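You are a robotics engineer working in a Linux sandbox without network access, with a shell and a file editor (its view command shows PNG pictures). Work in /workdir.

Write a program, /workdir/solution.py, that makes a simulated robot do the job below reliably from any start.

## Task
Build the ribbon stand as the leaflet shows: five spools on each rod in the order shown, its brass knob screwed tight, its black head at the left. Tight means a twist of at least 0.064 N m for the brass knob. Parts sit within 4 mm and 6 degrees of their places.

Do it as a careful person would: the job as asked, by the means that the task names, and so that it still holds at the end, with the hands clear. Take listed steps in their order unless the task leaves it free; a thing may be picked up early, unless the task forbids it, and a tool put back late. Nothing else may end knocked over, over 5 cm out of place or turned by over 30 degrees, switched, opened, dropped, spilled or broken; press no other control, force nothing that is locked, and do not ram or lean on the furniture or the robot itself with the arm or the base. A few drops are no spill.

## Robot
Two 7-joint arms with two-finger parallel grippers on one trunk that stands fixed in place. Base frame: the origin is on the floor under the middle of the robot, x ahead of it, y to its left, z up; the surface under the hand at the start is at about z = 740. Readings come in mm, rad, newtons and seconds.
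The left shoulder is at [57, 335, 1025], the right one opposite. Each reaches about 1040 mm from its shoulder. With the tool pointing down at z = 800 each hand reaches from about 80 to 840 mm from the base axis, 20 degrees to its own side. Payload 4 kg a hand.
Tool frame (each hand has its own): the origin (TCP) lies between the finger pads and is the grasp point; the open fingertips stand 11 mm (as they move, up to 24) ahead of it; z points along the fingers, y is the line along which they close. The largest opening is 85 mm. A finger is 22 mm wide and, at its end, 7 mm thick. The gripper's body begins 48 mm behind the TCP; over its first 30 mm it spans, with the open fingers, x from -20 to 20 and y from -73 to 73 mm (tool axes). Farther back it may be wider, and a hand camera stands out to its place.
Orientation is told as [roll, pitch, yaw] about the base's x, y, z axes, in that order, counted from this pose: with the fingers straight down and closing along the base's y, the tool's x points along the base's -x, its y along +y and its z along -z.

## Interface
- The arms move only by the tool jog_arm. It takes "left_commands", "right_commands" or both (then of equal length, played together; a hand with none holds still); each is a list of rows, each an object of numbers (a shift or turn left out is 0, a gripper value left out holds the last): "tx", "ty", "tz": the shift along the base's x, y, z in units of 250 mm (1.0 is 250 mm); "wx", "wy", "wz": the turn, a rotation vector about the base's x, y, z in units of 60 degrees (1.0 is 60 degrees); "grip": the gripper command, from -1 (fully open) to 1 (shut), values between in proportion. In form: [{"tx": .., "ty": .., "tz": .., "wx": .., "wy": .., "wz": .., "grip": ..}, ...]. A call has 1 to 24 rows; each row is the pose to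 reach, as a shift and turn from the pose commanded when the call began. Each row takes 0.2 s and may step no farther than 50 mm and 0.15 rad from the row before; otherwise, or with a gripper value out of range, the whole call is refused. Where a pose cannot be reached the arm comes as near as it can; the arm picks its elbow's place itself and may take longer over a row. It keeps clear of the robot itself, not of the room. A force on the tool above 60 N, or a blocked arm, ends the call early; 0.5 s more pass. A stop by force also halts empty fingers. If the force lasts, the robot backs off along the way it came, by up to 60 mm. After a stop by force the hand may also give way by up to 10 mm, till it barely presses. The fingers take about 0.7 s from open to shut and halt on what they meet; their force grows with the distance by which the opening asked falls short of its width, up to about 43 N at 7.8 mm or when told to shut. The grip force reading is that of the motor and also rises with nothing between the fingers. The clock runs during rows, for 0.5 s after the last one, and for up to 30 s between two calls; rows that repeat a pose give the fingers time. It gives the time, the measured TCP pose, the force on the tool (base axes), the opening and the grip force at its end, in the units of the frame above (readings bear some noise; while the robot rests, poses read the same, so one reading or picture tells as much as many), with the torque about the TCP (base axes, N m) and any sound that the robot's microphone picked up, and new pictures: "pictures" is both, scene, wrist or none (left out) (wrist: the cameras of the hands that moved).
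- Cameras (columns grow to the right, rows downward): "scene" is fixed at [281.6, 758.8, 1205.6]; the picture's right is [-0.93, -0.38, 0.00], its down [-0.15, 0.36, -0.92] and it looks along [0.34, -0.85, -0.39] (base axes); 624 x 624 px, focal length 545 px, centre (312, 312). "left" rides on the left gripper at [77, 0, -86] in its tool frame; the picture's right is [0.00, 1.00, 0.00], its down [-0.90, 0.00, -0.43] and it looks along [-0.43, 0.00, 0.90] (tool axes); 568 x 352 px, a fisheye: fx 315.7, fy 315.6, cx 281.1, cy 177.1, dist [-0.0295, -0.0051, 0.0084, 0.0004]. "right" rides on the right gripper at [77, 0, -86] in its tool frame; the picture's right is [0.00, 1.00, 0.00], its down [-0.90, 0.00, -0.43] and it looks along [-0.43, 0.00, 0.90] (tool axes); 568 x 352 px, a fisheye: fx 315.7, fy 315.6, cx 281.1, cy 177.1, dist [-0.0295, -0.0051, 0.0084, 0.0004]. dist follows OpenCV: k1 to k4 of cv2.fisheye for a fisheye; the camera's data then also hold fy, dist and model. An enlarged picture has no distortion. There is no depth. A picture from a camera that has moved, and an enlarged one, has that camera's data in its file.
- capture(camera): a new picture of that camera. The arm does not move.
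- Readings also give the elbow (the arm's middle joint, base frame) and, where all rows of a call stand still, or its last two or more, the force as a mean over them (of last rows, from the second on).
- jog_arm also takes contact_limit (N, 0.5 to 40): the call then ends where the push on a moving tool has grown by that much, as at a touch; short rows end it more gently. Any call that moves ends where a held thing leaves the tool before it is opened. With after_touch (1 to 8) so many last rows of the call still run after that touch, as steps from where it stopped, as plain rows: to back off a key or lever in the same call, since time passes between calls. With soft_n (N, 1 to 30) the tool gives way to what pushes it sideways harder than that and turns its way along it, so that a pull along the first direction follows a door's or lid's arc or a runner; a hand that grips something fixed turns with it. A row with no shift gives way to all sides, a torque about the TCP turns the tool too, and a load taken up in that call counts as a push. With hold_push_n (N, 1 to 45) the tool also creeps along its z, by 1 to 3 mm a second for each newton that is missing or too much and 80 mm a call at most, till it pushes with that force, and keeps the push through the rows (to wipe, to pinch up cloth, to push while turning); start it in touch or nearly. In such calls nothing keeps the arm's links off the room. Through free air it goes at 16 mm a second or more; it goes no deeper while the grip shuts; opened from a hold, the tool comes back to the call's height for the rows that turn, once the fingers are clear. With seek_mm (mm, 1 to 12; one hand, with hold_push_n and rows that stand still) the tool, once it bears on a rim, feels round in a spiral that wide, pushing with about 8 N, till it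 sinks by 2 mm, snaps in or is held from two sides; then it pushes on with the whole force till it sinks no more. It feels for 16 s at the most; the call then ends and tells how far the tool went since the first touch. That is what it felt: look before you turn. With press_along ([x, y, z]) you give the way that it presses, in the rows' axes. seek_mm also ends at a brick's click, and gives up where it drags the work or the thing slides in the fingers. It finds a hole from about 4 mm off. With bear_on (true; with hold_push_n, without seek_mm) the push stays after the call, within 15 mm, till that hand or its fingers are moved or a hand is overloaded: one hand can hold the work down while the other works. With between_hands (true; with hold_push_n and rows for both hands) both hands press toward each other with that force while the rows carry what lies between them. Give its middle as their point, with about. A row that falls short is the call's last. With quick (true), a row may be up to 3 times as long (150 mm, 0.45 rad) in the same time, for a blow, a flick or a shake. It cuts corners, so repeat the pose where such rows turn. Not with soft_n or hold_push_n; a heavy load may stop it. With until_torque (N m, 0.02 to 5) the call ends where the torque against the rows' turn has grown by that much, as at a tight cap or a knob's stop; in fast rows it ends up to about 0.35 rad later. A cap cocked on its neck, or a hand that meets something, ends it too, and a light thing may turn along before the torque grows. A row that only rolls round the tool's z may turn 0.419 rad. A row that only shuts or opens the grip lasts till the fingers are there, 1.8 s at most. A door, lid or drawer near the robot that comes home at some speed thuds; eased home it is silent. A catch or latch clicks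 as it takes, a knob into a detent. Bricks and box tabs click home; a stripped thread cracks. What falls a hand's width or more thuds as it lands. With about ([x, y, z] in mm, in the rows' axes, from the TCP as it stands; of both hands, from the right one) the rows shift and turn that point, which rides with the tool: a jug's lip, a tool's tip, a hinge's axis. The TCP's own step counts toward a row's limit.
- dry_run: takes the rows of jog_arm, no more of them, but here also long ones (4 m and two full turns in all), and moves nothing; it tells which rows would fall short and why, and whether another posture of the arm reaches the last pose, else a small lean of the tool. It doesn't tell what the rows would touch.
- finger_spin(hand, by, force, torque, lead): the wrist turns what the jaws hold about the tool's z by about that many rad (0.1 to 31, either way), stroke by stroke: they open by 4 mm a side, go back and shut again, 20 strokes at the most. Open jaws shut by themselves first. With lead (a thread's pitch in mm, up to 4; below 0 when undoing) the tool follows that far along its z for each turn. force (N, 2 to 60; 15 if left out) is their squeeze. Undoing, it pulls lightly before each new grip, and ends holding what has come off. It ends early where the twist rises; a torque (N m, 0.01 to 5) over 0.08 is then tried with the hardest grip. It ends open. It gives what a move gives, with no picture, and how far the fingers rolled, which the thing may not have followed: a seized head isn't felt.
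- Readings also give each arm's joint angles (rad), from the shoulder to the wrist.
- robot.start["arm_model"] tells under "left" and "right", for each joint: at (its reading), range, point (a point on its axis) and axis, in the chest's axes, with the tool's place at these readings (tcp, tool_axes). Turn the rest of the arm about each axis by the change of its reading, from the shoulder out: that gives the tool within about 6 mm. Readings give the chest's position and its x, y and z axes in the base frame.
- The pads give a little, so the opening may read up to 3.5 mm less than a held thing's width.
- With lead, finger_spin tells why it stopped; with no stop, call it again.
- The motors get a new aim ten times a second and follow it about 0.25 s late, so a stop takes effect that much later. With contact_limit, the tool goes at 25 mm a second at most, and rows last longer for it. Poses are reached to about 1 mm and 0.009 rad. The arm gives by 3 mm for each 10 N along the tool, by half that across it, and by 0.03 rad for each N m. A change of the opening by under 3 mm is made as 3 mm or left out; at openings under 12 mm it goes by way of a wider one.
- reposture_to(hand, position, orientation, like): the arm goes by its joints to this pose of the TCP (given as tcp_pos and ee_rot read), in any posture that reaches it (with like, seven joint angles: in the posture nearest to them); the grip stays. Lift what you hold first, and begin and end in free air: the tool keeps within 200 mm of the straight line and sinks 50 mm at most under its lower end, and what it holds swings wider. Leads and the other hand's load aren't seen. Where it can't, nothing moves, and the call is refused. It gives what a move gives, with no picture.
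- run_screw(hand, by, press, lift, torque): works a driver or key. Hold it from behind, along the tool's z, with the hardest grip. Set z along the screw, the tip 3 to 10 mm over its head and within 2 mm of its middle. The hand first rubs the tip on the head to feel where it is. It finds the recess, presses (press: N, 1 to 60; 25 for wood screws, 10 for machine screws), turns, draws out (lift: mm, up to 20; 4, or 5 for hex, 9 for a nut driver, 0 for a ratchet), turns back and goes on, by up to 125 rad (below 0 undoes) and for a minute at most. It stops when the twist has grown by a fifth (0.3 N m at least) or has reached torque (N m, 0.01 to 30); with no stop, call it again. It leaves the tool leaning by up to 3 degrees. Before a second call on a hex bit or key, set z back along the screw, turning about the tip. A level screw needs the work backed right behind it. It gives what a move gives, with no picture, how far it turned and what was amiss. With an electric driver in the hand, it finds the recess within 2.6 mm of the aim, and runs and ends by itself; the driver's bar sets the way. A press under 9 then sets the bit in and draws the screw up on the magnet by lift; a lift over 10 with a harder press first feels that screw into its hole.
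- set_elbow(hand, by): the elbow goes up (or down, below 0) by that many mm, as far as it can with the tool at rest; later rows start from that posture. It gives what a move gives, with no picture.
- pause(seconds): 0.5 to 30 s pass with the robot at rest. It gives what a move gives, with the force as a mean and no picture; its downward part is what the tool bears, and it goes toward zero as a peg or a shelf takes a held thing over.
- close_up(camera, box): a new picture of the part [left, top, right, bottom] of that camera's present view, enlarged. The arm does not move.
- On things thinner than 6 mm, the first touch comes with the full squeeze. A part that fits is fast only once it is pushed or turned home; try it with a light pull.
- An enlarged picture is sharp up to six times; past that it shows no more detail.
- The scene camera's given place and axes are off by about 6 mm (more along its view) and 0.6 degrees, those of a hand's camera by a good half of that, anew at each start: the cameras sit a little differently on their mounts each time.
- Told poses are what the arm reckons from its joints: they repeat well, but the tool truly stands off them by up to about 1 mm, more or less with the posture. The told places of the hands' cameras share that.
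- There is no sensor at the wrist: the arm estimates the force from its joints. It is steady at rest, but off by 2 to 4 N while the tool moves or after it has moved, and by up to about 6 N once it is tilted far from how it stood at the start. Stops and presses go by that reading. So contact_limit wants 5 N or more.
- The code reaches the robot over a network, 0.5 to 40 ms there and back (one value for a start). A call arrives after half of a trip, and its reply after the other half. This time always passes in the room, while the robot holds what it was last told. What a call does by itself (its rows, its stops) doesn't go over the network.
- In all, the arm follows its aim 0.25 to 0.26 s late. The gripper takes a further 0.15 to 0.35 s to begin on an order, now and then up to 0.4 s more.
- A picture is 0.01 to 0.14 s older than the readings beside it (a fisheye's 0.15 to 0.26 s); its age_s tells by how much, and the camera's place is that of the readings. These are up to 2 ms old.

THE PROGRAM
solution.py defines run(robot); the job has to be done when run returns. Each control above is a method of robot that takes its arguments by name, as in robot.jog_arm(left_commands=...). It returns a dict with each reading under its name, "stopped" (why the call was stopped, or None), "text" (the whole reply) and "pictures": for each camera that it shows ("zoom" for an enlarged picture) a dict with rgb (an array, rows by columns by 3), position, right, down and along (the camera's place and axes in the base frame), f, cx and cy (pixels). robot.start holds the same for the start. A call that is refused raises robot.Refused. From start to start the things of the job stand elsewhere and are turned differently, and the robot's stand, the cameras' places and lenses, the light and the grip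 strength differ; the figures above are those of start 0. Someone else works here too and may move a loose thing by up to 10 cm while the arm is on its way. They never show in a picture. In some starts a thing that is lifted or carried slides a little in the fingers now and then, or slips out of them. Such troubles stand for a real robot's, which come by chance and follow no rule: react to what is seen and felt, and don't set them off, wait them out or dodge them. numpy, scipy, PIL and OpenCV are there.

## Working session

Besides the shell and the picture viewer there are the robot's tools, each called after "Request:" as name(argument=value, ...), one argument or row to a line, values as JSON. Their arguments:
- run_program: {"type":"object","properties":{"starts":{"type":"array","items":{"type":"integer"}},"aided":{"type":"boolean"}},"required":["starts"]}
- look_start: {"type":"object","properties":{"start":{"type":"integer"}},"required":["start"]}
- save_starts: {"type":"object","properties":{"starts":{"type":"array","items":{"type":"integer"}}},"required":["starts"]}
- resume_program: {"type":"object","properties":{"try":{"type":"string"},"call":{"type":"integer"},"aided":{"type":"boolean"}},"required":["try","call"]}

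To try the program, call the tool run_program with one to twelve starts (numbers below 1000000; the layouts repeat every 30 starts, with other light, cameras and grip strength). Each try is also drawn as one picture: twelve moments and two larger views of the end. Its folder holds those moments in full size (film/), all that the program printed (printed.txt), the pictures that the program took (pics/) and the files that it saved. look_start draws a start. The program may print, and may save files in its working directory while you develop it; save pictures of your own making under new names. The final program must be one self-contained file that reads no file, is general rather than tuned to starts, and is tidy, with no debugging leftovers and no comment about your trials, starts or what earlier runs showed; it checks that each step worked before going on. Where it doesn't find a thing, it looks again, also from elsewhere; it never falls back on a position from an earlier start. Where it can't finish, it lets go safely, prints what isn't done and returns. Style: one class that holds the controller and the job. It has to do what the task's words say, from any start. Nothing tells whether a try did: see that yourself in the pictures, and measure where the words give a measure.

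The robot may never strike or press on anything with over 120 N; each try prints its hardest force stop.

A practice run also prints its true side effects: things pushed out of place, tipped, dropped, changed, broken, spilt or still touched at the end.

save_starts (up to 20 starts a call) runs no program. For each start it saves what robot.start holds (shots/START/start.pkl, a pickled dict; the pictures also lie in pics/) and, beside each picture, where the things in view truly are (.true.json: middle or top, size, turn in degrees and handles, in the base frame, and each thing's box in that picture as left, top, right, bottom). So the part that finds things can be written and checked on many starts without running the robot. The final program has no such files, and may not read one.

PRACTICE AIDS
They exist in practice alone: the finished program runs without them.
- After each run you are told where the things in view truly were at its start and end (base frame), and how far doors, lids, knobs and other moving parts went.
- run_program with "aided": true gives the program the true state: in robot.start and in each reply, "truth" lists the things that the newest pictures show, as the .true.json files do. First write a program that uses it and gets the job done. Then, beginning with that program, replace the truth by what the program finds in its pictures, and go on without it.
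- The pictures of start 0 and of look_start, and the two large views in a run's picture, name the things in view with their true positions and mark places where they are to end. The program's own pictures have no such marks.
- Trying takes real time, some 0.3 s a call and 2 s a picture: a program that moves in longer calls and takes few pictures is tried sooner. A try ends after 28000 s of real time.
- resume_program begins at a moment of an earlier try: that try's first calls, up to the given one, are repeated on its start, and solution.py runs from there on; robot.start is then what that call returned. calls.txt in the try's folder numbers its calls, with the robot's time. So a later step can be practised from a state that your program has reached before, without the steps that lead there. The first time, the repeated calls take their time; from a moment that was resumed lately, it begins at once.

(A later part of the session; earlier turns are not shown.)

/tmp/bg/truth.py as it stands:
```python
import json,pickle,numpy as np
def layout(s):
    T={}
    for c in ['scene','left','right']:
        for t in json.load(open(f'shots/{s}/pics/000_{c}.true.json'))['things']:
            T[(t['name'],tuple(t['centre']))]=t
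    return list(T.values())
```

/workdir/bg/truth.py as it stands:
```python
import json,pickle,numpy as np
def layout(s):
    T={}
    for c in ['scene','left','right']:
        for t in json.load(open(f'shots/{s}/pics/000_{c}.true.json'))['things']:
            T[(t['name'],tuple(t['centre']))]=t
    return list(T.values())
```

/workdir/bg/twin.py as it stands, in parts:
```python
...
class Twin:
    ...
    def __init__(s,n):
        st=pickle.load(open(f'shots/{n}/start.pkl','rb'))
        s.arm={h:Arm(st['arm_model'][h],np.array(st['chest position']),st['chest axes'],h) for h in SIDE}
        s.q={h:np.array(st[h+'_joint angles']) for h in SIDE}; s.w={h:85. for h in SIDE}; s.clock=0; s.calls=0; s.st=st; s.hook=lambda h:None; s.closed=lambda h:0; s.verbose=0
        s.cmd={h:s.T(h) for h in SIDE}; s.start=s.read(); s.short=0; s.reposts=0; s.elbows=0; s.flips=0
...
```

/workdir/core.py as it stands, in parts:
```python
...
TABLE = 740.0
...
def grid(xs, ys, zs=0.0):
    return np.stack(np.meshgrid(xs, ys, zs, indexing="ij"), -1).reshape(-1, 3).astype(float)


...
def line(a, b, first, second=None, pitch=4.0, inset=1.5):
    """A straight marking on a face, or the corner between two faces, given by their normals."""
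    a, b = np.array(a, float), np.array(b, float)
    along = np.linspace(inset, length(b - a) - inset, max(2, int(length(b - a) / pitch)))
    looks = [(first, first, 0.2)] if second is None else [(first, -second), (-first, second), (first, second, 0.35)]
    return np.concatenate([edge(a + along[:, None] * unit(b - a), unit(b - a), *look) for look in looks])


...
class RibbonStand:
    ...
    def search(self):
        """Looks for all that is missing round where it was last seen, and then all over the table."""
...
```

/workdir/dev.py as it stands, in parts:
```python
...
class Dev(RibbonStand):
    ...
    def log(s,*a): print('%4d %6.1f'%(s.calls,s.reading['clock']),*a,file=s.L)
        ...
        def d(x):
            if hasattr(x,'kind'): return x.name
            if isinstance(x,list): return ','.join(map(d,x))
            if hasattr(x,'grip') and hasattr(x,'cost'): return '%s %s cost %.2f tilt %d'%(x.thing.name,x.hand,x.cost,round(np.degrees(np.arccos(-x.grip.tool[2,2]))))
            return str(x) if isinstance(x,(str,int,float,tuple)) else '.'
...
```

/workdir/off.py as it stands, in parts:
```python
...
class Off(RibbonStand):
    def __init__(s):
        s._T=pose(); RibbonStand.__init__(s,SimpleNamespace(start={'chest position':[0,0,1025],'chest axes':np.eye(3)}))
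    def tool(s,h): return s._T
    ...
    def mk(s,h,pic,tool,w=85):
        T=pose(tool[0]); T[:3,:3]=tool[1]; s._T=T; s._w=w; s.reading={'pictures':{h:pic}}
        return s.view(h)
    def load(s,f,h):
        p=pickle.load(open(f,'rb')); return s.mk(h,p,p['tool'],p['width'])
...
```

View /workdir/v/a.png

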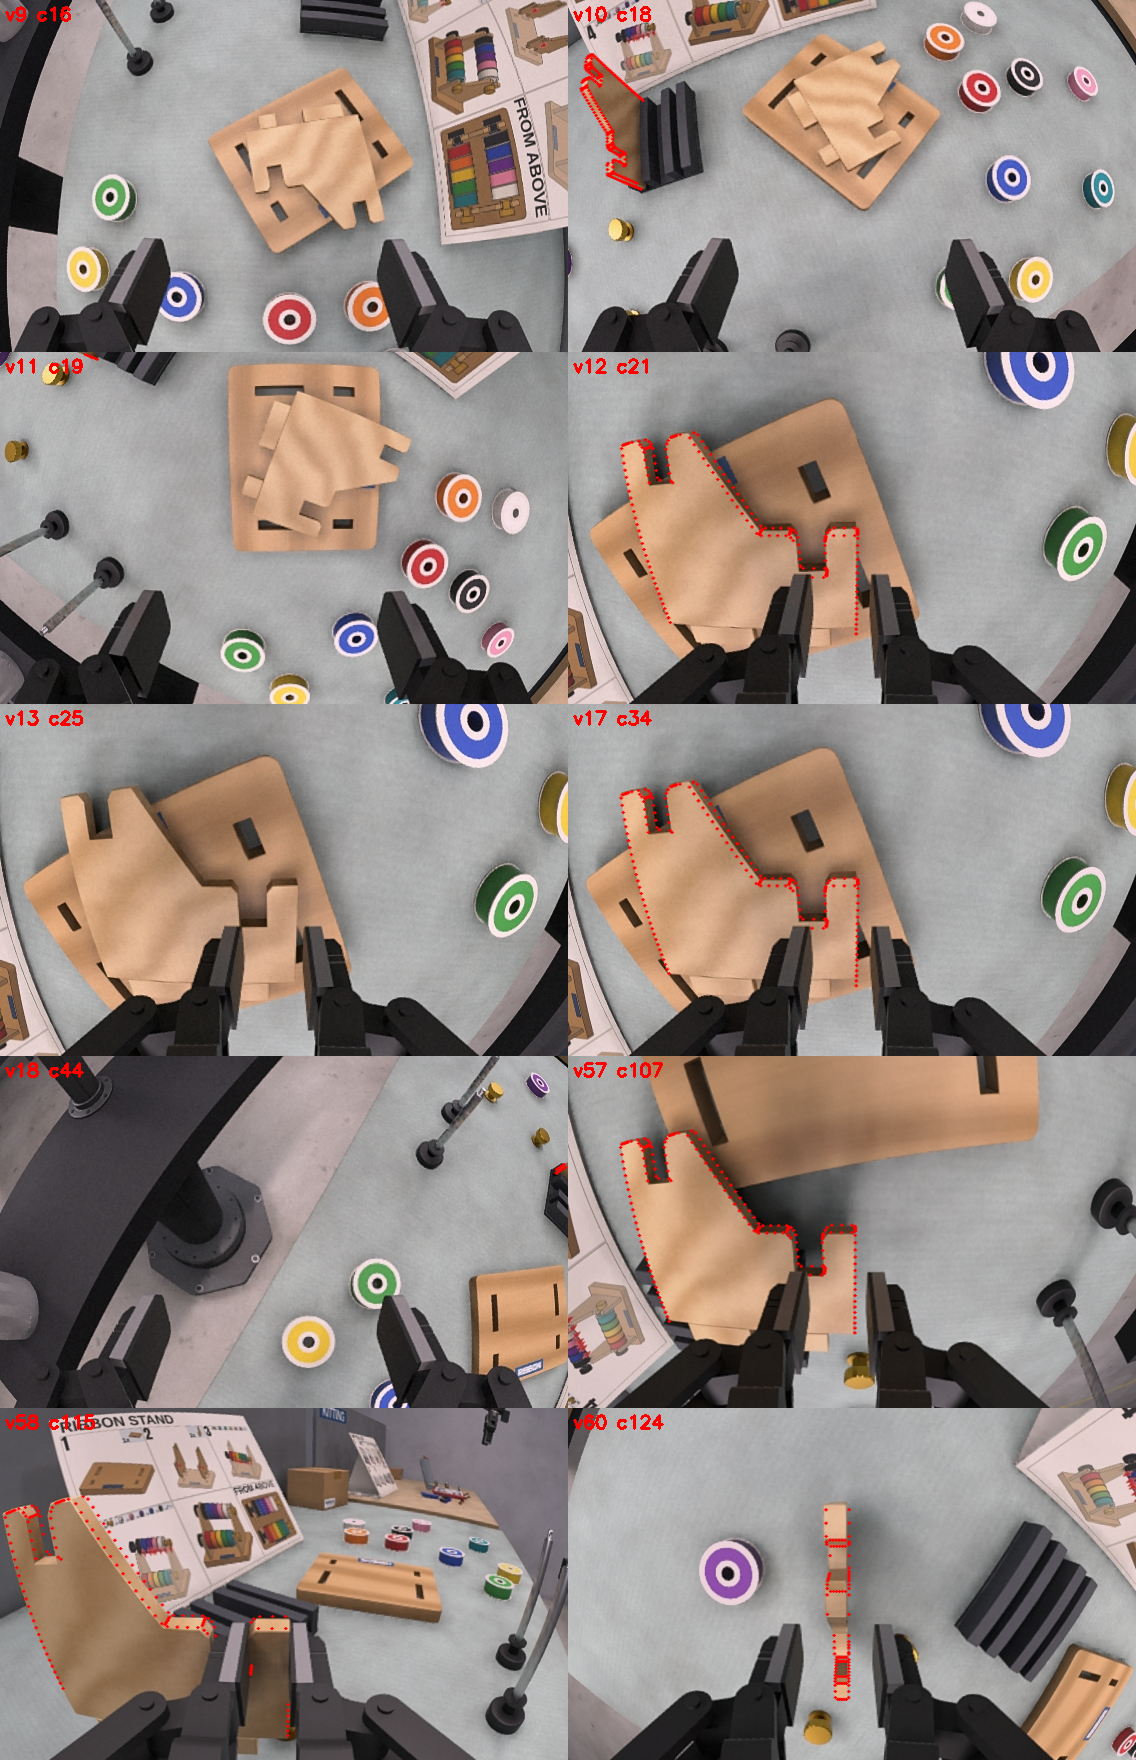

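```bash
cd /workdir && F='grep -v -e "^ *[0-9]* *[0-9.]*     [lr] " -e "fit v0"'; for s in 31 48; do echo == $s; eval $F runs/032_start$s/log.txt | cut -c1-150 | grep -v -e "mount {" -e "lower" | sed -n 2,62p; done
```

```text
== 31
   1    5.2     l n23 err [-0.4  0.1 -0.3] [ 4  0 -4] p [ 560  220 1040] q [-0.3  0.6 -0.7  1.2  0.2  1.4  1.2] ez 1381 F [-1.0, 0.0, 2.0] Tz 0.21 w 8
   1    5.2     r n23 err [-0.2  0.  -0.2] [ 1 -2 -2] p [ 560 -220 1040] q [ 0.1  0.4 -0.   1.3 -0.1  1.3  1.2] ez 1405 F [-1.1, 2.2, 2.2] Tz -0.01 w 
   2    9.3     l n18 err [ 0.6 -0.1  0.1] [ 0 -8  4] p [ 651  220 1040] q [ 0.1  0.4 -0.2  1.4  0.3  0.9 -0.4] ez 1408 F [-0.4, -0.6, -0.3] Tz -0.01 
   2    9.3     r n18 err [ 0.1 -0.1  0.4] [-2  1  5] p [ 650 -220 1040] q [ 0.5  0.4  0.3  1.4 -0.1  0.9 -0.1] ez 1407 F [-0.7, 1.4, -0.4] Tz 0.01 w 
   3   11.5     l n8 err [-0.5  0.3  0.1] [0 5 2] p [ 500  220 1040] q [ 0.1  0.3 -0.3  1.6  0.1  1.1 -0.4] ez 1432 F [-0.3, -0.1, 0.1] Tz 0.12 w 85.3
   3   11.5     r n8 err [0.2 0.6 0.2] [ 2  1 -5] p [ 500 -219 1040] q [ 0.5  0.2  0.3  1.6 -0.   1.1 -0.2] ez 1433 F [-1.1, -0.2, 0.3] Tz 0.04 w 85.3
   4   14.5     r n12 err [-0.6 -0.4 -0.6] [ 0 -1  6] p [ 449 -570 1019] q [-0.2  0.3  0.5  1.6 -0.3  1.1  0.8] ez 1426 F [-1.9, 3.0, 0.1] Tz -0.1 w 8
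   4   14.5 detect [('base', [597, -12, 758], 1.0), ('panel', [763, 30, 762], 1.0), ('rod', [645, 217, 740], 1.0), ('knob', [565, 184, 740], 1.0), ('p
   4   14.5 > mount_on base panel . .
   4   14.5 > make_way panel,panel,base .
   4   14.5 > take base left cost 0.10 tilt 0
   5   32.1     l n12 err [ 0.  -0.4  1.3] [-4 -3 -3] p [573  73 818] q [ 0.3  0.9 -0.3  1.3  0.2  1.  -0.6] ez 1299 F [-0.4, -0.3, 1.0] Tz 0.01 w 30.
   6   33.2     l n3 err [ 0.1  0.3 -1.6] [0 5 6] p [574  74 815] q [ 0.3  0.9 -0.3  1.3  0.2  1.  -0.6] ez 1297 F [-0.8, 0.4, -1.0] Tz 0.03 w 30.5 
   6   33.2   confirm v8 base +0 share0 0.99 max 0.99 [ 0.  -1.4  0. ] TRUTH [-0.3 -0.8  0. ] yaw 88.8 89.0 tilt 0.0 0
   7   35.3     l n5 err [-0.5  0.6  0. ] [ 5 -6 -2] p [573  73 777] q [ 0.3  0.9 -0.2  1.3  0.3  0.9 -0.6] ez 1280 F [-0.9, -0.6, 1.6] Tz 0.11 w 30.5
   8   36.4     l n1 err [0.5 0.2 0.5] [-2  0 -2] p [573  73 778] q [ 0.3  0.9 -0.3  1.3  0.3  0.9 -0.6] ez 1280 F [-1.5, -2.0, 0.2] Tz 0.16 w 23.2 
   8   36.4 > set_down .
   9   39.5     l n13 err [-0.7  0.  -0.1] [ 0  2 -2] p [450  50 777] q [ 0.7  0.7  0.   1.7 -0.   0.7 -1.6] ez 1334 F [-0.3, -0.6, 1.5] Tz 0.11 w 23.
  10   40.6     l n1 err [ 0.5 -0.2  0.2] [1 2 0] p [450  50 778] q [ 0.7  0.7  0.   1.7 -0.   0.7 -1.6] ez 1333 F [-2.1, 0.1, 0.9] Tz 0.05 w 29.7 
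  11   42.2     l n5 err [-0.  -0.1  0. ] [-1 -2  0] p [450  50 818] q [ 0.6  0.7  0.   1.7 -0.   0.8 -1.6] ez 1353 F [-1.4, -0.9, -1.5] Tz 0.03 w 29.
  11   42.2   confirm v9 base +0 share0 1.00 max 1.00 [-1.8  0.3  0. ] TRUTH [-0.1 -1.1  0. ] yaw 148.9 149.0 tilt 0.0 0
  11   42.2 < make_way 1.0
  11   42.2 > take panel left cost 1.28 tilt 40
  12   45.2     l n12 err [ 0.6 -0.7  0.4] [-4  7  1] p [672  46 940] q [ 0.7  0.7  0.1  1.3  0.4  0.8 -1.2] ez 1347 F [-1.7, 0.0, 0.6] Tz 0.02 w 29.7
  13   47.5     l n9 err [-0.5  1.3 -0.1] [-1 -3 -3] p [739  30 899] q [ 0.7  0.8  0.2  1.3  0.6  0.5 -1.1] ez 1306 F [-1.1, 0.7, 0.7] Tz -0.14 w 29.7
  13   47.5   confirm v10 panel +0 share0 0.86 max 0.86 [-0.3 -0.8  0. ] TRUTH [-1.  -0.5  0.5] yaw -85.0 -85.0 tilt 0.0 0
  14   50.4     l n6 err [-0.3 -0.3 -0.9] [-1 -3 -3] p [778  30 852] q [ 0.6  1.   0.2  1.2  0.6  0.5 -1.1] ez 1262 F [-1.5, 0.1, -0.9] Tz 0.0 w 29.7 
  15   51.6     l n1 err [ 0.  -0.2  0.2] [0 0 0] p [778  30 852] q [ 0.6  1.   0.2  1.2  0.6  0.5 -1.1] ez 1262 F [-1.4, 0.1, -0.9] Tz 0.0 w 8.9 
  16   52.9     l n4 err [ 0.2 -0.2  0.8] [-2  0  1] p [778  30 898] q [ 0.6  0.9  0.1  1.2  0.6  0.6 -1.1] ez 1284 F [-1.4, 0.2, -1.2] Tz 0.01 w 8.9 
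  16   52.9 DROP panel 2
  17   54.6     l n6 err [ 0.5 -0.  -0.2] [ 5  1 -1] p [765  45 993] q [ 0.5  0.8 -0.1  1.   0.5  0.9 -0.6] ez 1315 F [-1.2, 1.0, 1.0] Tz -0.11 w 15.7
  18   55.8     l n1 err [-0.1 -0.2 -0.2] [-2  0 -1] p [765  44 993] q [ 0.5  0.8 -0.1  1.   0.5  0.9 -0.6] ez 1315 F [-1.0, -0.1, 0.7] Tz -0.01 w 0.0
  18   55.8   lose panel [741.  56. 762.]
  18   55.8 SETBACK the panel slipped out of the fingers
  18   55.8 > look_at .
  19   58.7     l n12 err [-0.7  0.4  0.4] [ 1 -3  4] p [695 179 970] q [-0.5  0.9 -0.9  1.2  0.1  0.9  1.1] ez 1284 F [-2.7, -0.7, 1.1] Tz 0.34 w 84.
  20   60.8     l  p [695 179 970] q [-0.2  0.8 -0.3  1.3 -0.5  1.   1.5] ez 1330 F [-1.3, -0.1, 1.2] Tz 0.14 w 84.8 left hand out of reach, approache
  21   61.9     l n3 err [ 0.5 -0.7  0.1] [-3  2  3] p [696 178 970] q [-0.2  0.8 -0.3  1.2 -0.5  1.   1.5] ez 1329 F [-0.9, 0.2, 0.0] Tz 0.2 w 84.8 
  22   65.0     l n12 err [-0.5  0.2  0.3] [0 1 1] p [587 108 970] q [ 0.8  0.5  0.4  1.5  0.1  0.9 -0.5] ez 1383 F [-1.3, -1.2, -1.8] Tz 0.05 w 84.8 
  23   67.1     l n8 err [-0.1 -0.  -0.1] [ 2 -1  0] p [618  12 970] q [ 1.2  0.7  0.7  1.4  0.2  0.8 -1.2] ez 1333 F [-0.6, 0.7, -0.8] Tz -0.12 w 84.
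  24   68.4     l  p [618  13 970] q [ 1.1  0.7  0.5  1.4  0.5  0.8 -1.4] ez 1348 F [-0.9, 0.4, -0.1] Tz -0.11 w 84.8 left hand out of reach, approach
  25   71.3     l n12 err [-0.3 -0.5 -0.3] [-1  2 -4] p [721  62 970] q [ 0.4  1.  -0.1  0.6  0.1  1.4 -0. ] ez 1263 F [-0.6, -0.9, 0.3] Tz 0.01 w 84.
  25   71.3 detect [('panel', None, None)]
  26   83.3     l n12 err [-0.2  0.4  0.1] [-5 -7  3] p [ 492  376 1020] q [-0.2  0.3 -0.   1.5 -0.1  1.3  0.4] ez 1423 F [-0.7, -1.3, 0.3] Tz 0.04 w 
  27   85.0     l n6 err [ 0.8 -0.1  0.4] [7 7 3] p [ 451  570 1020] q [-0.5  0.3  0.1  1.6 -0.1  1.1  0.7] ez 1429 F [-1.5, -0.2, 0.8] Tz 0.1 w 84.8 
  27   85.0 > survey 220
  28   88.6     l n15 err [-0.1 -0.5 -0.2] [-1  2  0] p [ 560  220 1040] q [ 0.1  0.4 -0.1  1.4  0.   1.2  0.1] ez 1416 F [-1.1, 0.4, -0.1] Tz 0.05 w 
  28   88.6     r n15 err [ 0.   0.  -0.4] [-2  6 -5] p [ 560 -220 1040] q [ 0.4  0.4  0.3  1.4 -0.1  1.2  0.2] ez 1415 F [-0.4, 0.9, -0.3] Tz -0.13 w
  29   90.5     l n7 err [0.  0.1 0. ] [ 3 -6  0] p [ 650  220 1040] q [ 0.2  0.4 -0.   1.4  0.1  0.9 -0.3] ez 1410 F [-2.1, 0.4, 0.4] Tz -0.01 w 84.8
  29   90.5     r n7 err [-0.1 -0.1  0.6] [ 0 -4  7] p [ 650 -220 1041] q [ 0.5  0.4  0.4  1.5 -0.1  0.9 -0.1] ez 1408 F [-2.5, 1.0, -0.6] Tz -0.11 w 
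  30   92.5     l n7 err [-0.1 -0.1  0.3] [-3  2 -1] p [ 500  220 1040] q [ 0.2  0.2 -0.   1.6  0.1  1.1 -0.3] ez 1433 F [-0.4, -0.2, 0.4] Tz 0.05 w 8
  30   92.5     r n7 err [ 0.3 -0.2 -0.3] [ 0 -2 -2] p [ 500 -220 1040] q [ 0.6  0.2  0.4  1.6 -0.1  1.1 -0.2] ez 1433 F [-0.9, 1.6, 0.3] Tz -0.09 w 8
  31   95.4     r n12 err [0.1 0.3 0.1] [ 2  2 -1] p [ 450 -570 1020] q [-0.2  0.3  0.5  1.6 -0.3  1.1  0.8] ez 1426 F [-3.3, 0.2, 0.0] Tz 0.03 w 85.3
  31   95.4 detect [('panel', None, None)]
  32  112.0     l n12 err [-0.1  0.1 -0.1] [0 6 1] p [ 450  570 1020] q [-0.5  0.3  0.2  1.6 -0.2  1.1  0.7] ez 1429 F [0.5, 0.6, -0.9] Tz 0.06 w 84.8
  32  112.0 > survey 400
  33  114.5     l n10 err [-0.1  0.4 -0.3] [-2 -5  3] p [ 560  400 1040] q [-0.2  0.4  0.   1.4 -0.1  1.2  0.6] ez 1418 F [0.8, 0.6, -0.9] Tz -0.03 w 
  33  114.5     r n10 err [0.1 0.2 0.1] [-3  3 -1] p [ 560 -400 1040] q [ 0.1  0.4  0.4  1.4 -0.3  1.2  0.7] ez 1415 F [-2.2, 2.8, 1.1] Tz -0.13 w 85.
  34  116.7     l n8 err [ 0.2 -0.2 -0.4] [ 4  3 -5] p [ 650  400 1040] q [-0.1  0.4  0.1  1.5 -0.1  0.9  0.2] ez 1412 F [-1.4, -0.4, 0.0] Tz 0.06 w 8
  34  116.7     r n8 err [-0.1  0.   0.1] [-2 -2  1] p [ 650 -400 1040] q [ 0.2  0.4  0.5  1.5 -0.4  0.9  0.4] ez 1409 F [-1.0, 1.1, -0.8] Tz -0.04 w 
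  35  118.8     l n8 err [ 0.3 -0.7  0.6] [-3 -5  0] p [ 500  399 1041] q [-0.1  0.2  0.1  1.7 -0.1  1.1  0.2] ez 1436 F [-0.6, -0.3, 0.3] Tz -0.01 w 
== 48
   1    5.4     l n24 err [0.1 0.2 0.5] [0 3 0] p [ 560  220 1040] q [-0.1  0.5 -0.3  1.3 -0.   1.3  1.2] ez 1398 F [-1.1, -0.3, 0.0] Tz 0.05 w 85.0 
   1    5.4     r n24 err [0.3 0.1 0. ] [-3  1  7] p [ 560 -220 1040] q [ 0.   0.5 -0.2  1.3 -0.1  1.3  1.2] ez 1403 F [2.4, 1.6, 0.9] Tz 0.03 w 85.0 
   2    9.4     l n17 err [ 0.1 -0.2 -0.9] [ 3  1 -2] p [ 650  220 1039] q [ 0.3  0.4  0.1  1.4  0.1  0.9 -0.2] ez 1409 F [-1.0, 1.7, 0.6] Tz 0.07 w 8
   2    9.4     r n17 err [-0.1  0.   0. ] [ 4 -7 -3] p [ 650 -220 1040] q [ 0.4  0.4  0.2  1.5  0.   0.8 -0.2] ez 1410 F [0.7, -1.5, -0.6] Tz 0.05 w 
   3   11.5     l n8 err [ 0.3 -0.3  0.3] [3 0 6] p [ 500  220 1040] q [ 0.3  0.2  0.1  1.6  0.   1.1 -0.3] ez 1433 F [-1.3, 0.7, -0.5] Tz -0.07 w 85.
   3   11.5     r n8 err [-0.4 -0.2 -0.3] [-3 -1 -4] p [ 500 -220 1040] q [ 0.4  0.2  0.2  1.6  0.   1.1 -0.3] ez 1434 F [3.5, -1.4, -0.7] Tz 0.02 w 8
   4   14.5     r n12 err [ 0.6  0.2 -0.3] [-2  4  1] p [ 451 -570 1020] q [-0.3  0.3  0.4  1.6 -0.2  1.1  0.8] ez 1428 F [-0.1, -1.8, -0.5] Tz 0.09 w
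   4   14.5 detect [('base', [524, -115, 758], 1.0), ('panel', [741, -7, 762], 1.0), ('rod', [537, 132, 740], 1.0), ('knob', [504, 277, 740], 1.0), ('
   4   14.5 > mount_on base panel . .
   4   14.5 > take panel right cost 1.36 tilt 30
   5   30.6     l n12 err [-0.1 -0.3 -0.2] [-2 -3 -7] p [ 450  570 1020] q [-0.4  0.3  0.3  1.6 -0.2  1.1  0.8] ez 1429 F [0.2, 0.1, 0.4] Tz -0.14 w 8
   6   33.5     r n12 err [ 0.6 -0.1  0. ] [-3  3 -1] p [ 645 -144 1020] q [ 0.5  0.5  0.2  1.3  0.1  1.  -0.2] ez 1388 F [3.3, -2.0, 0.6] Tz -0.03 w 
   7   36.2     r n11 err [-0.4  0.3  0.4] [4 1 5] p [725  -7 905] q [ 0.7  0.8  0.3  1.2  0.1  0.7 -0.5] ez 1304 F [0.4, -1.5, -0.6] Tz 0.12 w 30.0 
   7   36.2   confirm v8 panel +0 share0 0.91 max 0.91 [-0.3  0.3  0. ] TRUTH [-0.5  0.8  0.5] yaw -86.0 -86.0 tilt 0.0 0
   8   39.2     r n6 err [-0.4 -0.5  0. ] [-1 -8 -3] p [755  -6 853] q [ 0.6  1.   0.3  1.1  0.   0.6 -0.5] ez 1263 F [2.3, -1.7, -1.2] Tz 0.05 w 30.0
   9   40.5     r n1 err [ 0.  -0.1 -0.1] [0 0 0] p [755  -6 853] q [ 0.6  1.   0.3  1.1  0.   0.6 -0.5] ez 1263 F [2.2, -1.8, -1.2] Tz 0.04 w 9.0 
  10   41.8     r n4 err [ 0.7  0.3 -0.1] [0 0 0] p [756  -6 898] q [ 0.6  0.9  0.3  1.   0.   0.7 -0.5] ez 1280 F [2.6, -1.7, -1.2] Tz 0.06 w 9.0 
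  10   41.8 DROP panel 4
  11   44.0     r n8 err [-1.  -0.   0.8] [1 3 2] p [643 -74 920] q [ 0.4  0.7 -0.1  1.3  0.1  0.9  0.3] ez 1346 F [2.4, -0.5, 0.7] Tz -0.02 w 15.6 
  12   45.1     r n1 err [ 0.3  0.4 -0.5] [0 0 0] p [643 -74 919] q [ 0.4  0.7 -0.1  1.3  0.1  0.9  0.3] ez 1346 F [2.0, -1.8, -0.9] Tz 0.05 w 0.0 
  12   45.1   lose panel [ 619. -106.  762.]
  12   45.1 SETBACK the panel slipped out of the fingers
  12   45.1 > look_at .
  13   47.4     r n9 err [ 0.2  0.3 -0.5] [-8  1 -4] p [ 600 -112  970] q [ 0.4  0.6  0.   1.3  0.   1.1 -0. ] ez 1376 F [1.6, 0.5, 0.9] Tz -0.04 w 85
  14   50.4     r n12 err [ 0.6 -1.3  1.3] [2 2 4] p [ 619 -237  971] q [-0.5  0.8 -0.5  1.2 -0.3  1.2  1.7] ez 1318 F [2.7, -0.1, 0.9] Tz 0.16 w 85.0
  15   51.5     r n3 err [-0.1  0.8 -1. ] [2 5 2] p [ 619 -235  969] q [-0.5  0.8 -0.5  1.2 -0.3  1.2  1.7] ez 1318 F [2.6, -2.4, 2.1] Tz 0.15 w 85.0 
  16   54.5     r n12 err [-0.3 -0.2  0. ] [-3 -1  6] p [ 451 -192  968] q [ 0.2  0.5 -0.1  1.6 -0.   1.3  0.2] ez 1403 F [1.9, -1.1, -0.5] Tz -0.02 w
  17   57.5     r n12 err [-0.2  1.2  0.4] [ 0  0 -1] p [503 -63 970] q [ 1.   0.6  0.3  1.5  0.5  1.2 -1.6] ez 1371 F [1.6, -1.0, 0.1] Tz -0.01 w 85.
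  18   59.0     r n5 err [-0.1 -0.8 -0.3] [ 1 -1 -1] p [519 -23 970] q [ 1.1  0.7  0.3  1.4  0.6  1.1 -1.8] ez 1355 F [0.3, -0.7, -1.1] Tz 0.02 w 85.0
  18   59.0 detect [('panel', [665, -83, 756], 0.4)]
  18   59.0 > mount_on base panel . .
  18   59.0 > make_way panel,base .
  18   59.0 > take panel right cost 1.33 tilt 90
  19   72.6     r n12 err [ 1.2 -0.5 -0.2] [2 1 0] p [540 -65 969] q [ 0.4  0.6 -0.2  1.3  0.1  1.2 -0.1] ez 1370 F [3.2, -2.1, 1.7] Tz -0.01 w 24.2 
  20   75.6     r n12 err [-0.4  0.1  0.1] [ 1  3 -4] p [626 -44 867] q [ 0.   0.9 -0.5  1.2  0.   0.9  1. ] ez 1281 F [1.5, -1.8, 1.6] Tz 0.2 w 24.2 
  21   76.9     r n4 err [-0.5 -0.3 -0.1] [-5 -5  7] p [626 -44 841] q [ 0.   1.  -0.5  1.2  0.   0.9  1. ] ez 1271 F [1.7, -0.6, -0.2] Tz 0.04 w 24.2
  21   76.9   confirm v12 panel +0 share0 0.77 max 0.77 [-0.1 -0.2  0. ] TRUTH [-0.1 -0.2  0.9] yaw -88.6 -88.0 tilt 66.7 67
  22   79.0     r n4 err [-0.6  0.9  0.2] [1 2 0] p [625 -27 805] q [ 0.   1.  -0.5  1.2  0.   0.8  1. ] ez 1249 F [1.2, -1.8, 2.6] Tz 0.14 w 24.2 
  23   80.2     r n1 err [ 0.2 -0.1  0.1] [0 0 0] p [625 -27 805] q [ 0.   1.  -0.5  1.2  0.   0.8  1. ] ez 1249 F [2.0, -1.8, 2.5] Tz 0.17 w 16.4 
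  24   81.5     r n4 err [ 0.2 -0.8 -0.3] [ 1  2 -1] p [625 -28 850] q [ 0.   1.  -0.5  1.2  0.   0.9  1. ] ez 1271 F [1.3, -0.2, -2.3] Tz 0.02 w 16.4
  24   81.5 > set_down .
  25   84.5     r n12 err [-0.1  0.4  0.3] [-3 -3  1] p [501 -24 900] q [ 0.   0.8 -0.4  1.4 -0.4  1.1  0.2] ez 1320 F [3.3, 0.4, 1.2] Tz 0.19 w 16.4 
  26   87.4     r n12 err [-0.1  0.3 -0.3] [-4  2 -4] p [382 -14 899] q [ 0.   0.8 -0.3  1.8 -0.8  1.1 -0.7] ez 1318 F [2.6, -2.6, -0.2] Tz 0.01 w 16.
  27   90.3     r n12 err [-0.1 -0.5 -0.1] [3 2 0] p [336  -4 900] q [ 0.   0.9 -0.2  2.  -1.1  1.3 -1.5] ez 1274 F [1.0, -1.9, 1.8] Tz 0.15 w 16.4 
  28   93.2     r n12 err [ 0.3  0.1 -0.2] [ 0 -2  3] p [366  -9 900] q [-0.   1.1 -0.1  2.1 -1.4  1.4 -2.5] ez 1223 F [1.0, -4.3, 1.1] Tz 0.13 w 16.4
  29   95.7     r n10 err [ 0.1  0.3 -0.1] [ 0  0 -1] p [374 -21 856] q [-0.1  1.3 -0.1  2.2 -1.5  1.5 -2.9] ez 1157 F [1.9, -2.7, 2.3] Tz 0.3 w 16.4 
  29   95.7   refit v13 panel 1.8 share0 0.81 max 0.91 [-1.2  0.4  1.2] [0 2 0] TRUTH [-0.5  0.5 -1.8] yaw -90.1 -90.0 tilt 0.1 0
  30   96.9     r n1 err [0.1 0.3 0.1] [1 0 0] p [374 -22 856] q [-0.1  1.3 -0.1  2.2 -1.5  1.5 -2.9] ez 1157 F [2.3, -2.9, 2.9] Tz 0.34 w 16.4 
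  31   97.8     r n2 err [-0.4 -0.1 -0.3] [ 1 -1  0] p [374 -23 836] q [-0.1  1.3 -0.1  2.1 -1.5  1.5 -2.8] ez 1134 F [2.3, -2.5, 2.2] Tz 0.42 w 16.4 
  32   99.3     r n5 err [ 0.2 -0.9  0.2] [1 0 2] p [374 -24 816] q [-0.1  1.4 -0.1  2.1 -1.5  1.5 -2.8] ez 1114 F [0.9, -1.3, 2.2] Tz 0.2 w 16.4 
  33  100.5     r n1 err [0.1 0.  0.3] [-9  2 -2] p [374 -24 816] q [-0.1  1.4 -0.1  2.1 -1.5  1.5 -2.8] ez 1116 F [1.1, -1.4, 2.8] Tz 0.19 w 25.0 
  34  102.0     r n5 err [0.3 0.4 0.6] [0 0 2] p [374 -63 817] q [-0.2  1.3 -0.   2.1 -1.4  1.5 -2.9] ez 1120 F [2.0, -2.5, 2.8] Tz 0.34 w 25.0 
  34  102.0   confirm v14 panel +0 share0 0.87 max 0.87 [ 1.1 -1.7  0. ] TRUTH [ 0.1 -0.7  0.5] yaw -89.4 -90.0 tilt 0.0 0
  34  102.0 < make_way 1.0
  34  102.0 > take panel right cost 0.16 tilt 10
  35  105.0     r n12 err [ 0.   0.4 -0.5] [6 1 3] p [242 -36 940] q [-0.   0.9 -0.1  2.2 -1.1  1.4 -2.5] ez 1295 F [1.9, -0.8, 3.3] Tz 0.15 w 29.6 
  36  107.9     r n12 err [-0.5 -0.4 -0.6] [ 5  0 -3] p [167 -76 935] q [ 0.2  0.5 -0.2  2.2 -0.7  1.2 -2.1] ez 1388 F [1.2, -1.3, 2.2] Tz 0.01 w 29.6
  37  110.8     r n12 err [0.6 0.2 0.3] [ 1 -4 -4] p [274 -74 937] q [ 0.3  0.4 -0.3  1.9 -0.3  1.1 -1.6] ez 1419 F [2.6, -1.2, 0.7] Tz -0.04 w 29.6 
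  38  113.8     r n12 err [-0.3  0.6 -0.6] [ 0 -1 -1] p [397 -26 939] q [ 0.4  0.5 -0.4  1.7  0.2  1.  -1.2] ez 1404 F [1.4, -1.2, 0.4] Tz 0.03 w 29.6
  39  116.2     r n9 err [-0.4 -1.   1.2] [0 2 2] p [435  -3 907] q [ 0.5  0.5 -0.4  1.7  0.4  0.9 -1.1] ez 1387 F [0.8, -1.6, 0.4] Tz 0.03 w 29.6 
  39  116.2   confirm v15 panel +0 share0 0.88 max 0.88 [-0.4  0.7  0. ] TRUTH [-0.3 -0.1  0.5] yaw -90.0 -90.0 tilt 0.0 0
```

View /workdir/runs/032_start48/film.png

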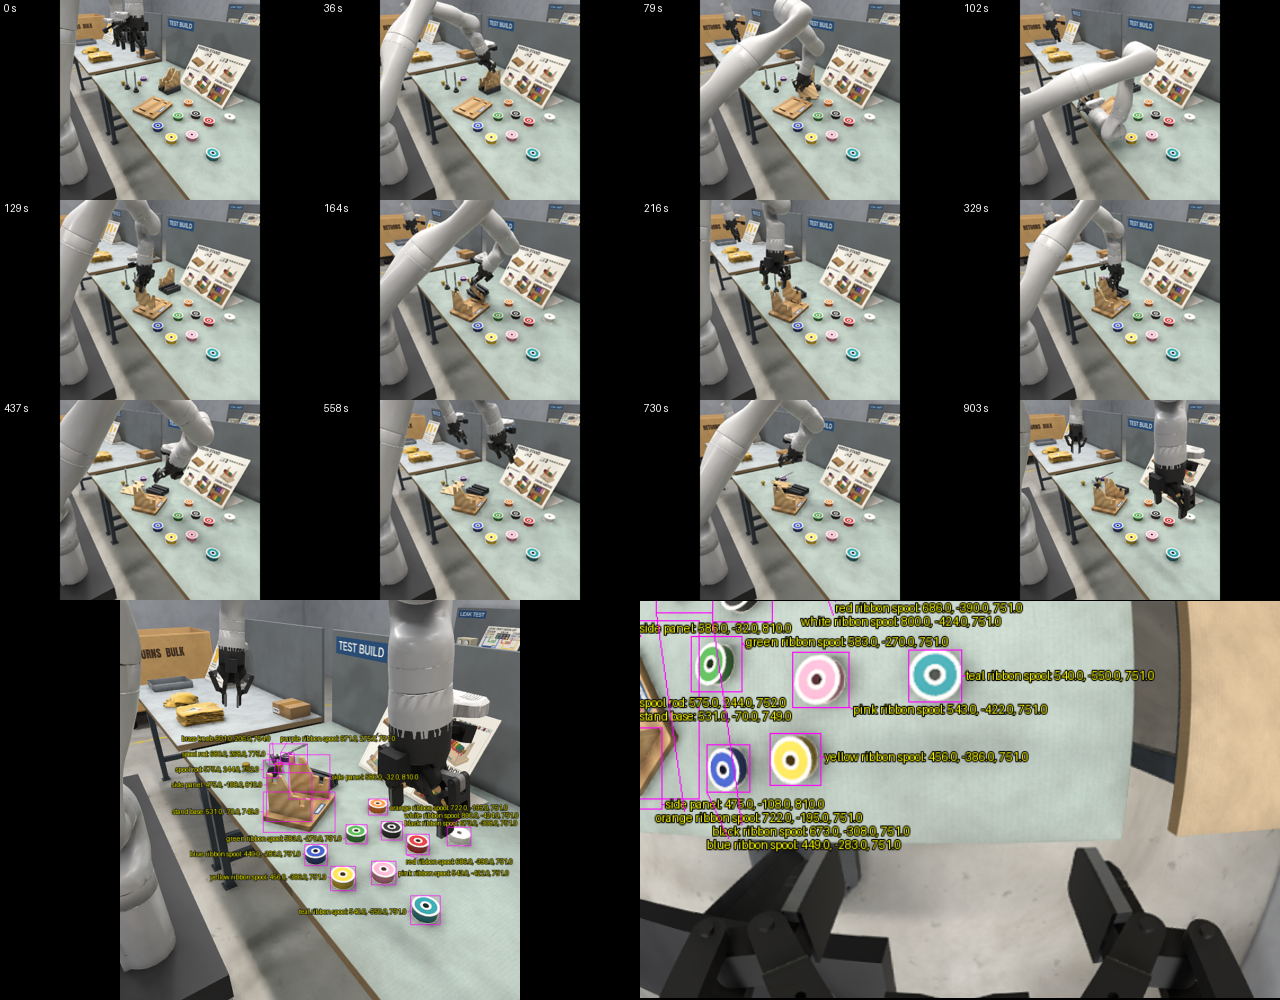

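```bash
cd /workdir && cat > sl.py <<'EOF'
import sys,re
r=sys.argv[1]; a,b=(int(sys.argv[2]),int(sys.argv[3])) if len(sys.argv)>3 else (6,9999)
for l in open(f'/workdir/runs/{r}/log.txt'):
    m=re.match(r' *(\d+) +[\d.]+ (.*)',l)
    if not m or not a<=int(m[1])<=b: continue
    t=re.sub(r' +',' ',m[2]).replace('[ ','[').strip()
    if m[2].startswith('    '):
        k=re.search(r'(stopped[^;]*|heard.*)',t)
        if not k or 'contact' in t or 'touch' in t: continue
        t=t[0]+' '+re.search(r'p \[[^]]*\]',t)[0]+' '+k[0][:70]
    if re.match(r'(fit v|mount \{|> (lower|mount_on|look_at|insert|set_down|survey)|< make_way 1|lose)',t): continue
    t=re.sub(r'share0 \S+ max ','',t); t=re.sub(r'yaw \S+ \S+ ','',t)
    print(m[1],t[:120])
EOF
python3 sl.py 032_start48 55 175
```

```text
55 DROP panel 1
61 refit v19 panel nan 0.39 [0. 0. -0.] [0 0 0] TRUTH [-5.8 -17.8 27.8] tilt 1.1 16
61 confirm v19 base +1 0.79 [-11. -3.2 0. ] TRUTH [1.9 -0.1 0. ] tilt 0.0 0
61 > square_up .
64 r p [552 -87 889] stopped in row 2 (right hand): the force on the tool changed by as muc
64 < lower 34.2
69 refit v20 panel 5.6 0.60 [3.5 -0.6 -4.3] [0 0 0] TRUTH [7.9 -25.3 14.1] tilt 0.2 2
70 refit v21 panel 0.2 0.55 [-0.1 -0.1 0.1] [0 0 0] TRUTH [8.1 -24.8 14.6] tilt 0.3 2
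70 confirm v21 base +1 0.81 [-17.5 -4.5 0. ] TRUTH [1.4 0.4 0. ] tilt 0.0 0
73 r p [551 -78 883] stopped in row 1 (right hand): the force on the tool changed by as muc
73 < lower 29.7
74 refit v22 panel 12.7 0.58 [-9.4 0.3 8.6] [0 0 0] TRUTH [11. -25.3 -0.7] tilt 0.4 1
75 SETBACK the panel's tabs don't go into their slots
76 refit v23 panel 4.8 0.64 [-4.8 -0.1 0.3] [0 0 0] TRUTH [12.8 -29.2 -4.2] tilt 0.2 1
77 refit v24 panel 0.2 0.63 [-0.1 -0.2 -0. ] [0 0 0] TRUTH [11.6 -28.8 -4.1] tilt 0.2 1
77 confirm v24 base +1 0.88 [0.2 -0. 0. ] TRUTH [1.6 0.4 0. ] tilt 0.0 0
77 > square_up .
80 r p [531 -83 882] stopped in row 7 (right hand): the force on the tool changed by as muc
80 < lower 5.9
85 refit v25 panel 7.3 0.61 [-4.9 -0.2 5.4] [0 0 0] TRUTH [12.6 -27.5 -7.2] tilt 0.1 1
86 refit v26 panel 0.7 0.62 [-0.1 -0.2 -0.6] [0 0 0] TRUTH [11.9 -27.7 -7.1] tilt 0.1 1
86 confirm v26 base +1 0.90 [-0.8 0. 0. ] TRUTH [0.8 0.4 0. ] tilt 0.0 0
89 r p [551 -80 865] stopped in row 5 (right hand): the force on the tool changed by as muc
89 < lower 9.3
90 refit v27 panel 0.4 0.55 [0. 0.3 0.3] [0 -1 0] TRUTH [12.2 -27.8 -7.6] tilt 0.2 0
91 SETBACK the panel's tabs don't go into their slots
92 refit v28 panel 0.4 0.55 [0.1 0.2 0.4] [0 -1 0] TRUTH [12.9 -27.3 -7.5] tilt 0.3 0
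92 confirm v28 base +1 0.91 [0.2 0. 0. ] TRUTH [1. 0.4 0. ] tilt 0.0 0
95 r p [550 -82 865] stopped in row 5 (right hand): the force on the tool changed by as muc
95 < lower 8.6
96 refit v29 panel 5.3 0.53 [-5.2 -0.1 1.2] [0 0 0] TRUTH [13.6 -29.9 -12.1] tilt 0.2 1
98 confirm v30 panel +0 0.51
98 SETBACK the panel isn't where it was
103 detect [('panel', None, None)]
103 detect [('knob', None, None), ('panel', None, None), ('white', None, None)]
109 detect [('knob', [504, 277, 740], 1.0), ('panel', [435, -150, 762], 1.0), ('white', [793, -417, 754], 1.0)]
109 > make_way panel,base .
109 > take base right cost 0.47 tilt 0
113 r p [564 -64 849] stopped in row 5 (right hand): the force on the tool passed its limit 
113 SETBACK the right hand met something on its way
117 detect [('base', [494, -123, 758], 1.0)]
117 > make_way panel,base .
117 > take base right cost 0.04 tilt 0
120 confirm v43 base +1 0.59 [13.1 10.4 0. ] TRUTH [-0.6 -0.2 0. ] tilt 0.0 0
121 r p [576 -55 802] stopped in row 4 (right hand): the force on the tool changed by as muc
123 SETBACK the fingers met something on their way to the base
130 detect [('base', [523, -99, 758], 1.0)]
130 detect [('knob', None, None), ('panel', None, None), ('red', None, None)]
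136 detect [('knob', [503, 277, 740], 1.0), ('panel', [461, -125, 762], 1.0), ('red', [686, -390, 740], 1.0)]
136 > make_way panel,base .
136 > take base right cost 0.42 tilt 20
139 confirm v54 base +1 0.20
139 SETBACK the base isn't where it was
148 detect [('base', [530, -70, 758], 1.0)]
148 detect [('rod', None, None), ('knob', None, None), ('panel', None, None), ('rod', None, None)]
154 detect [('rod', None, None), ('knob', [503, 277, 740], 1.0), ('panel', [555, 105, 766], -0.0), ('rod', [505, 206, 740], 
159 detect [('rod', None, None)]
159 > make_way panel,base .
159 > take rod left cost 0.34 tilt 0
162 confirm v70 rod +0 0.90 [0.5 -0.3 0. ] TRUTH [0.6 -0. 0. ] tilt 0.0 0
166 SETBACK the fingers missed the rod
171 detect [('rod', None, None), ('rod', [505, 206, 740], 1.0)]
```

```bash
cd /workdir && cat > t33.py <<'EOF'
from off import *
ims=[]
for n in range(20):
    st=pickle.load(open(f'shots/{n}/start.pkl','rb')); p=st['pictures']['scene']
    xs=np.arange(250,560,1.); ys=np.arange(-300,300,2.)
    P=grid(xs,ys,TABLE)-p['position']; v=P@np.array([p['right'],p['down'],p['along']]).T
    u=(v[:,:2]/v[:,2:]*p['f']+(p['cx'],p['cy'])).reshape(len(xs),len(ys),2).astype(np.float32)
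    im=cv2.remap(p['rgb'][...,::-1].copy(),u[...,0],u[...,1],1); L=layout(n); mx=min(t['centre'][0] for t in L)
    cv2.line(im,(0,int(mx-250)),(40,int(mx-250)),(0,0,255),1)
    for x in (350,400): cv2.line(im,(140,x-250),(160,x-250),(255,0,0),1)
    cv2.putText(im,'%d min %d'%(n,mx),(5,300),0,.6,(0,0,255),2); ims.append(im)
cv2.imwrite('v/a.png',np.vstack([np.hstack(ims[k:k+5]) for k in range(0,20,5)]))
EOF
python3 t33.py
```

```text
(no output)
```

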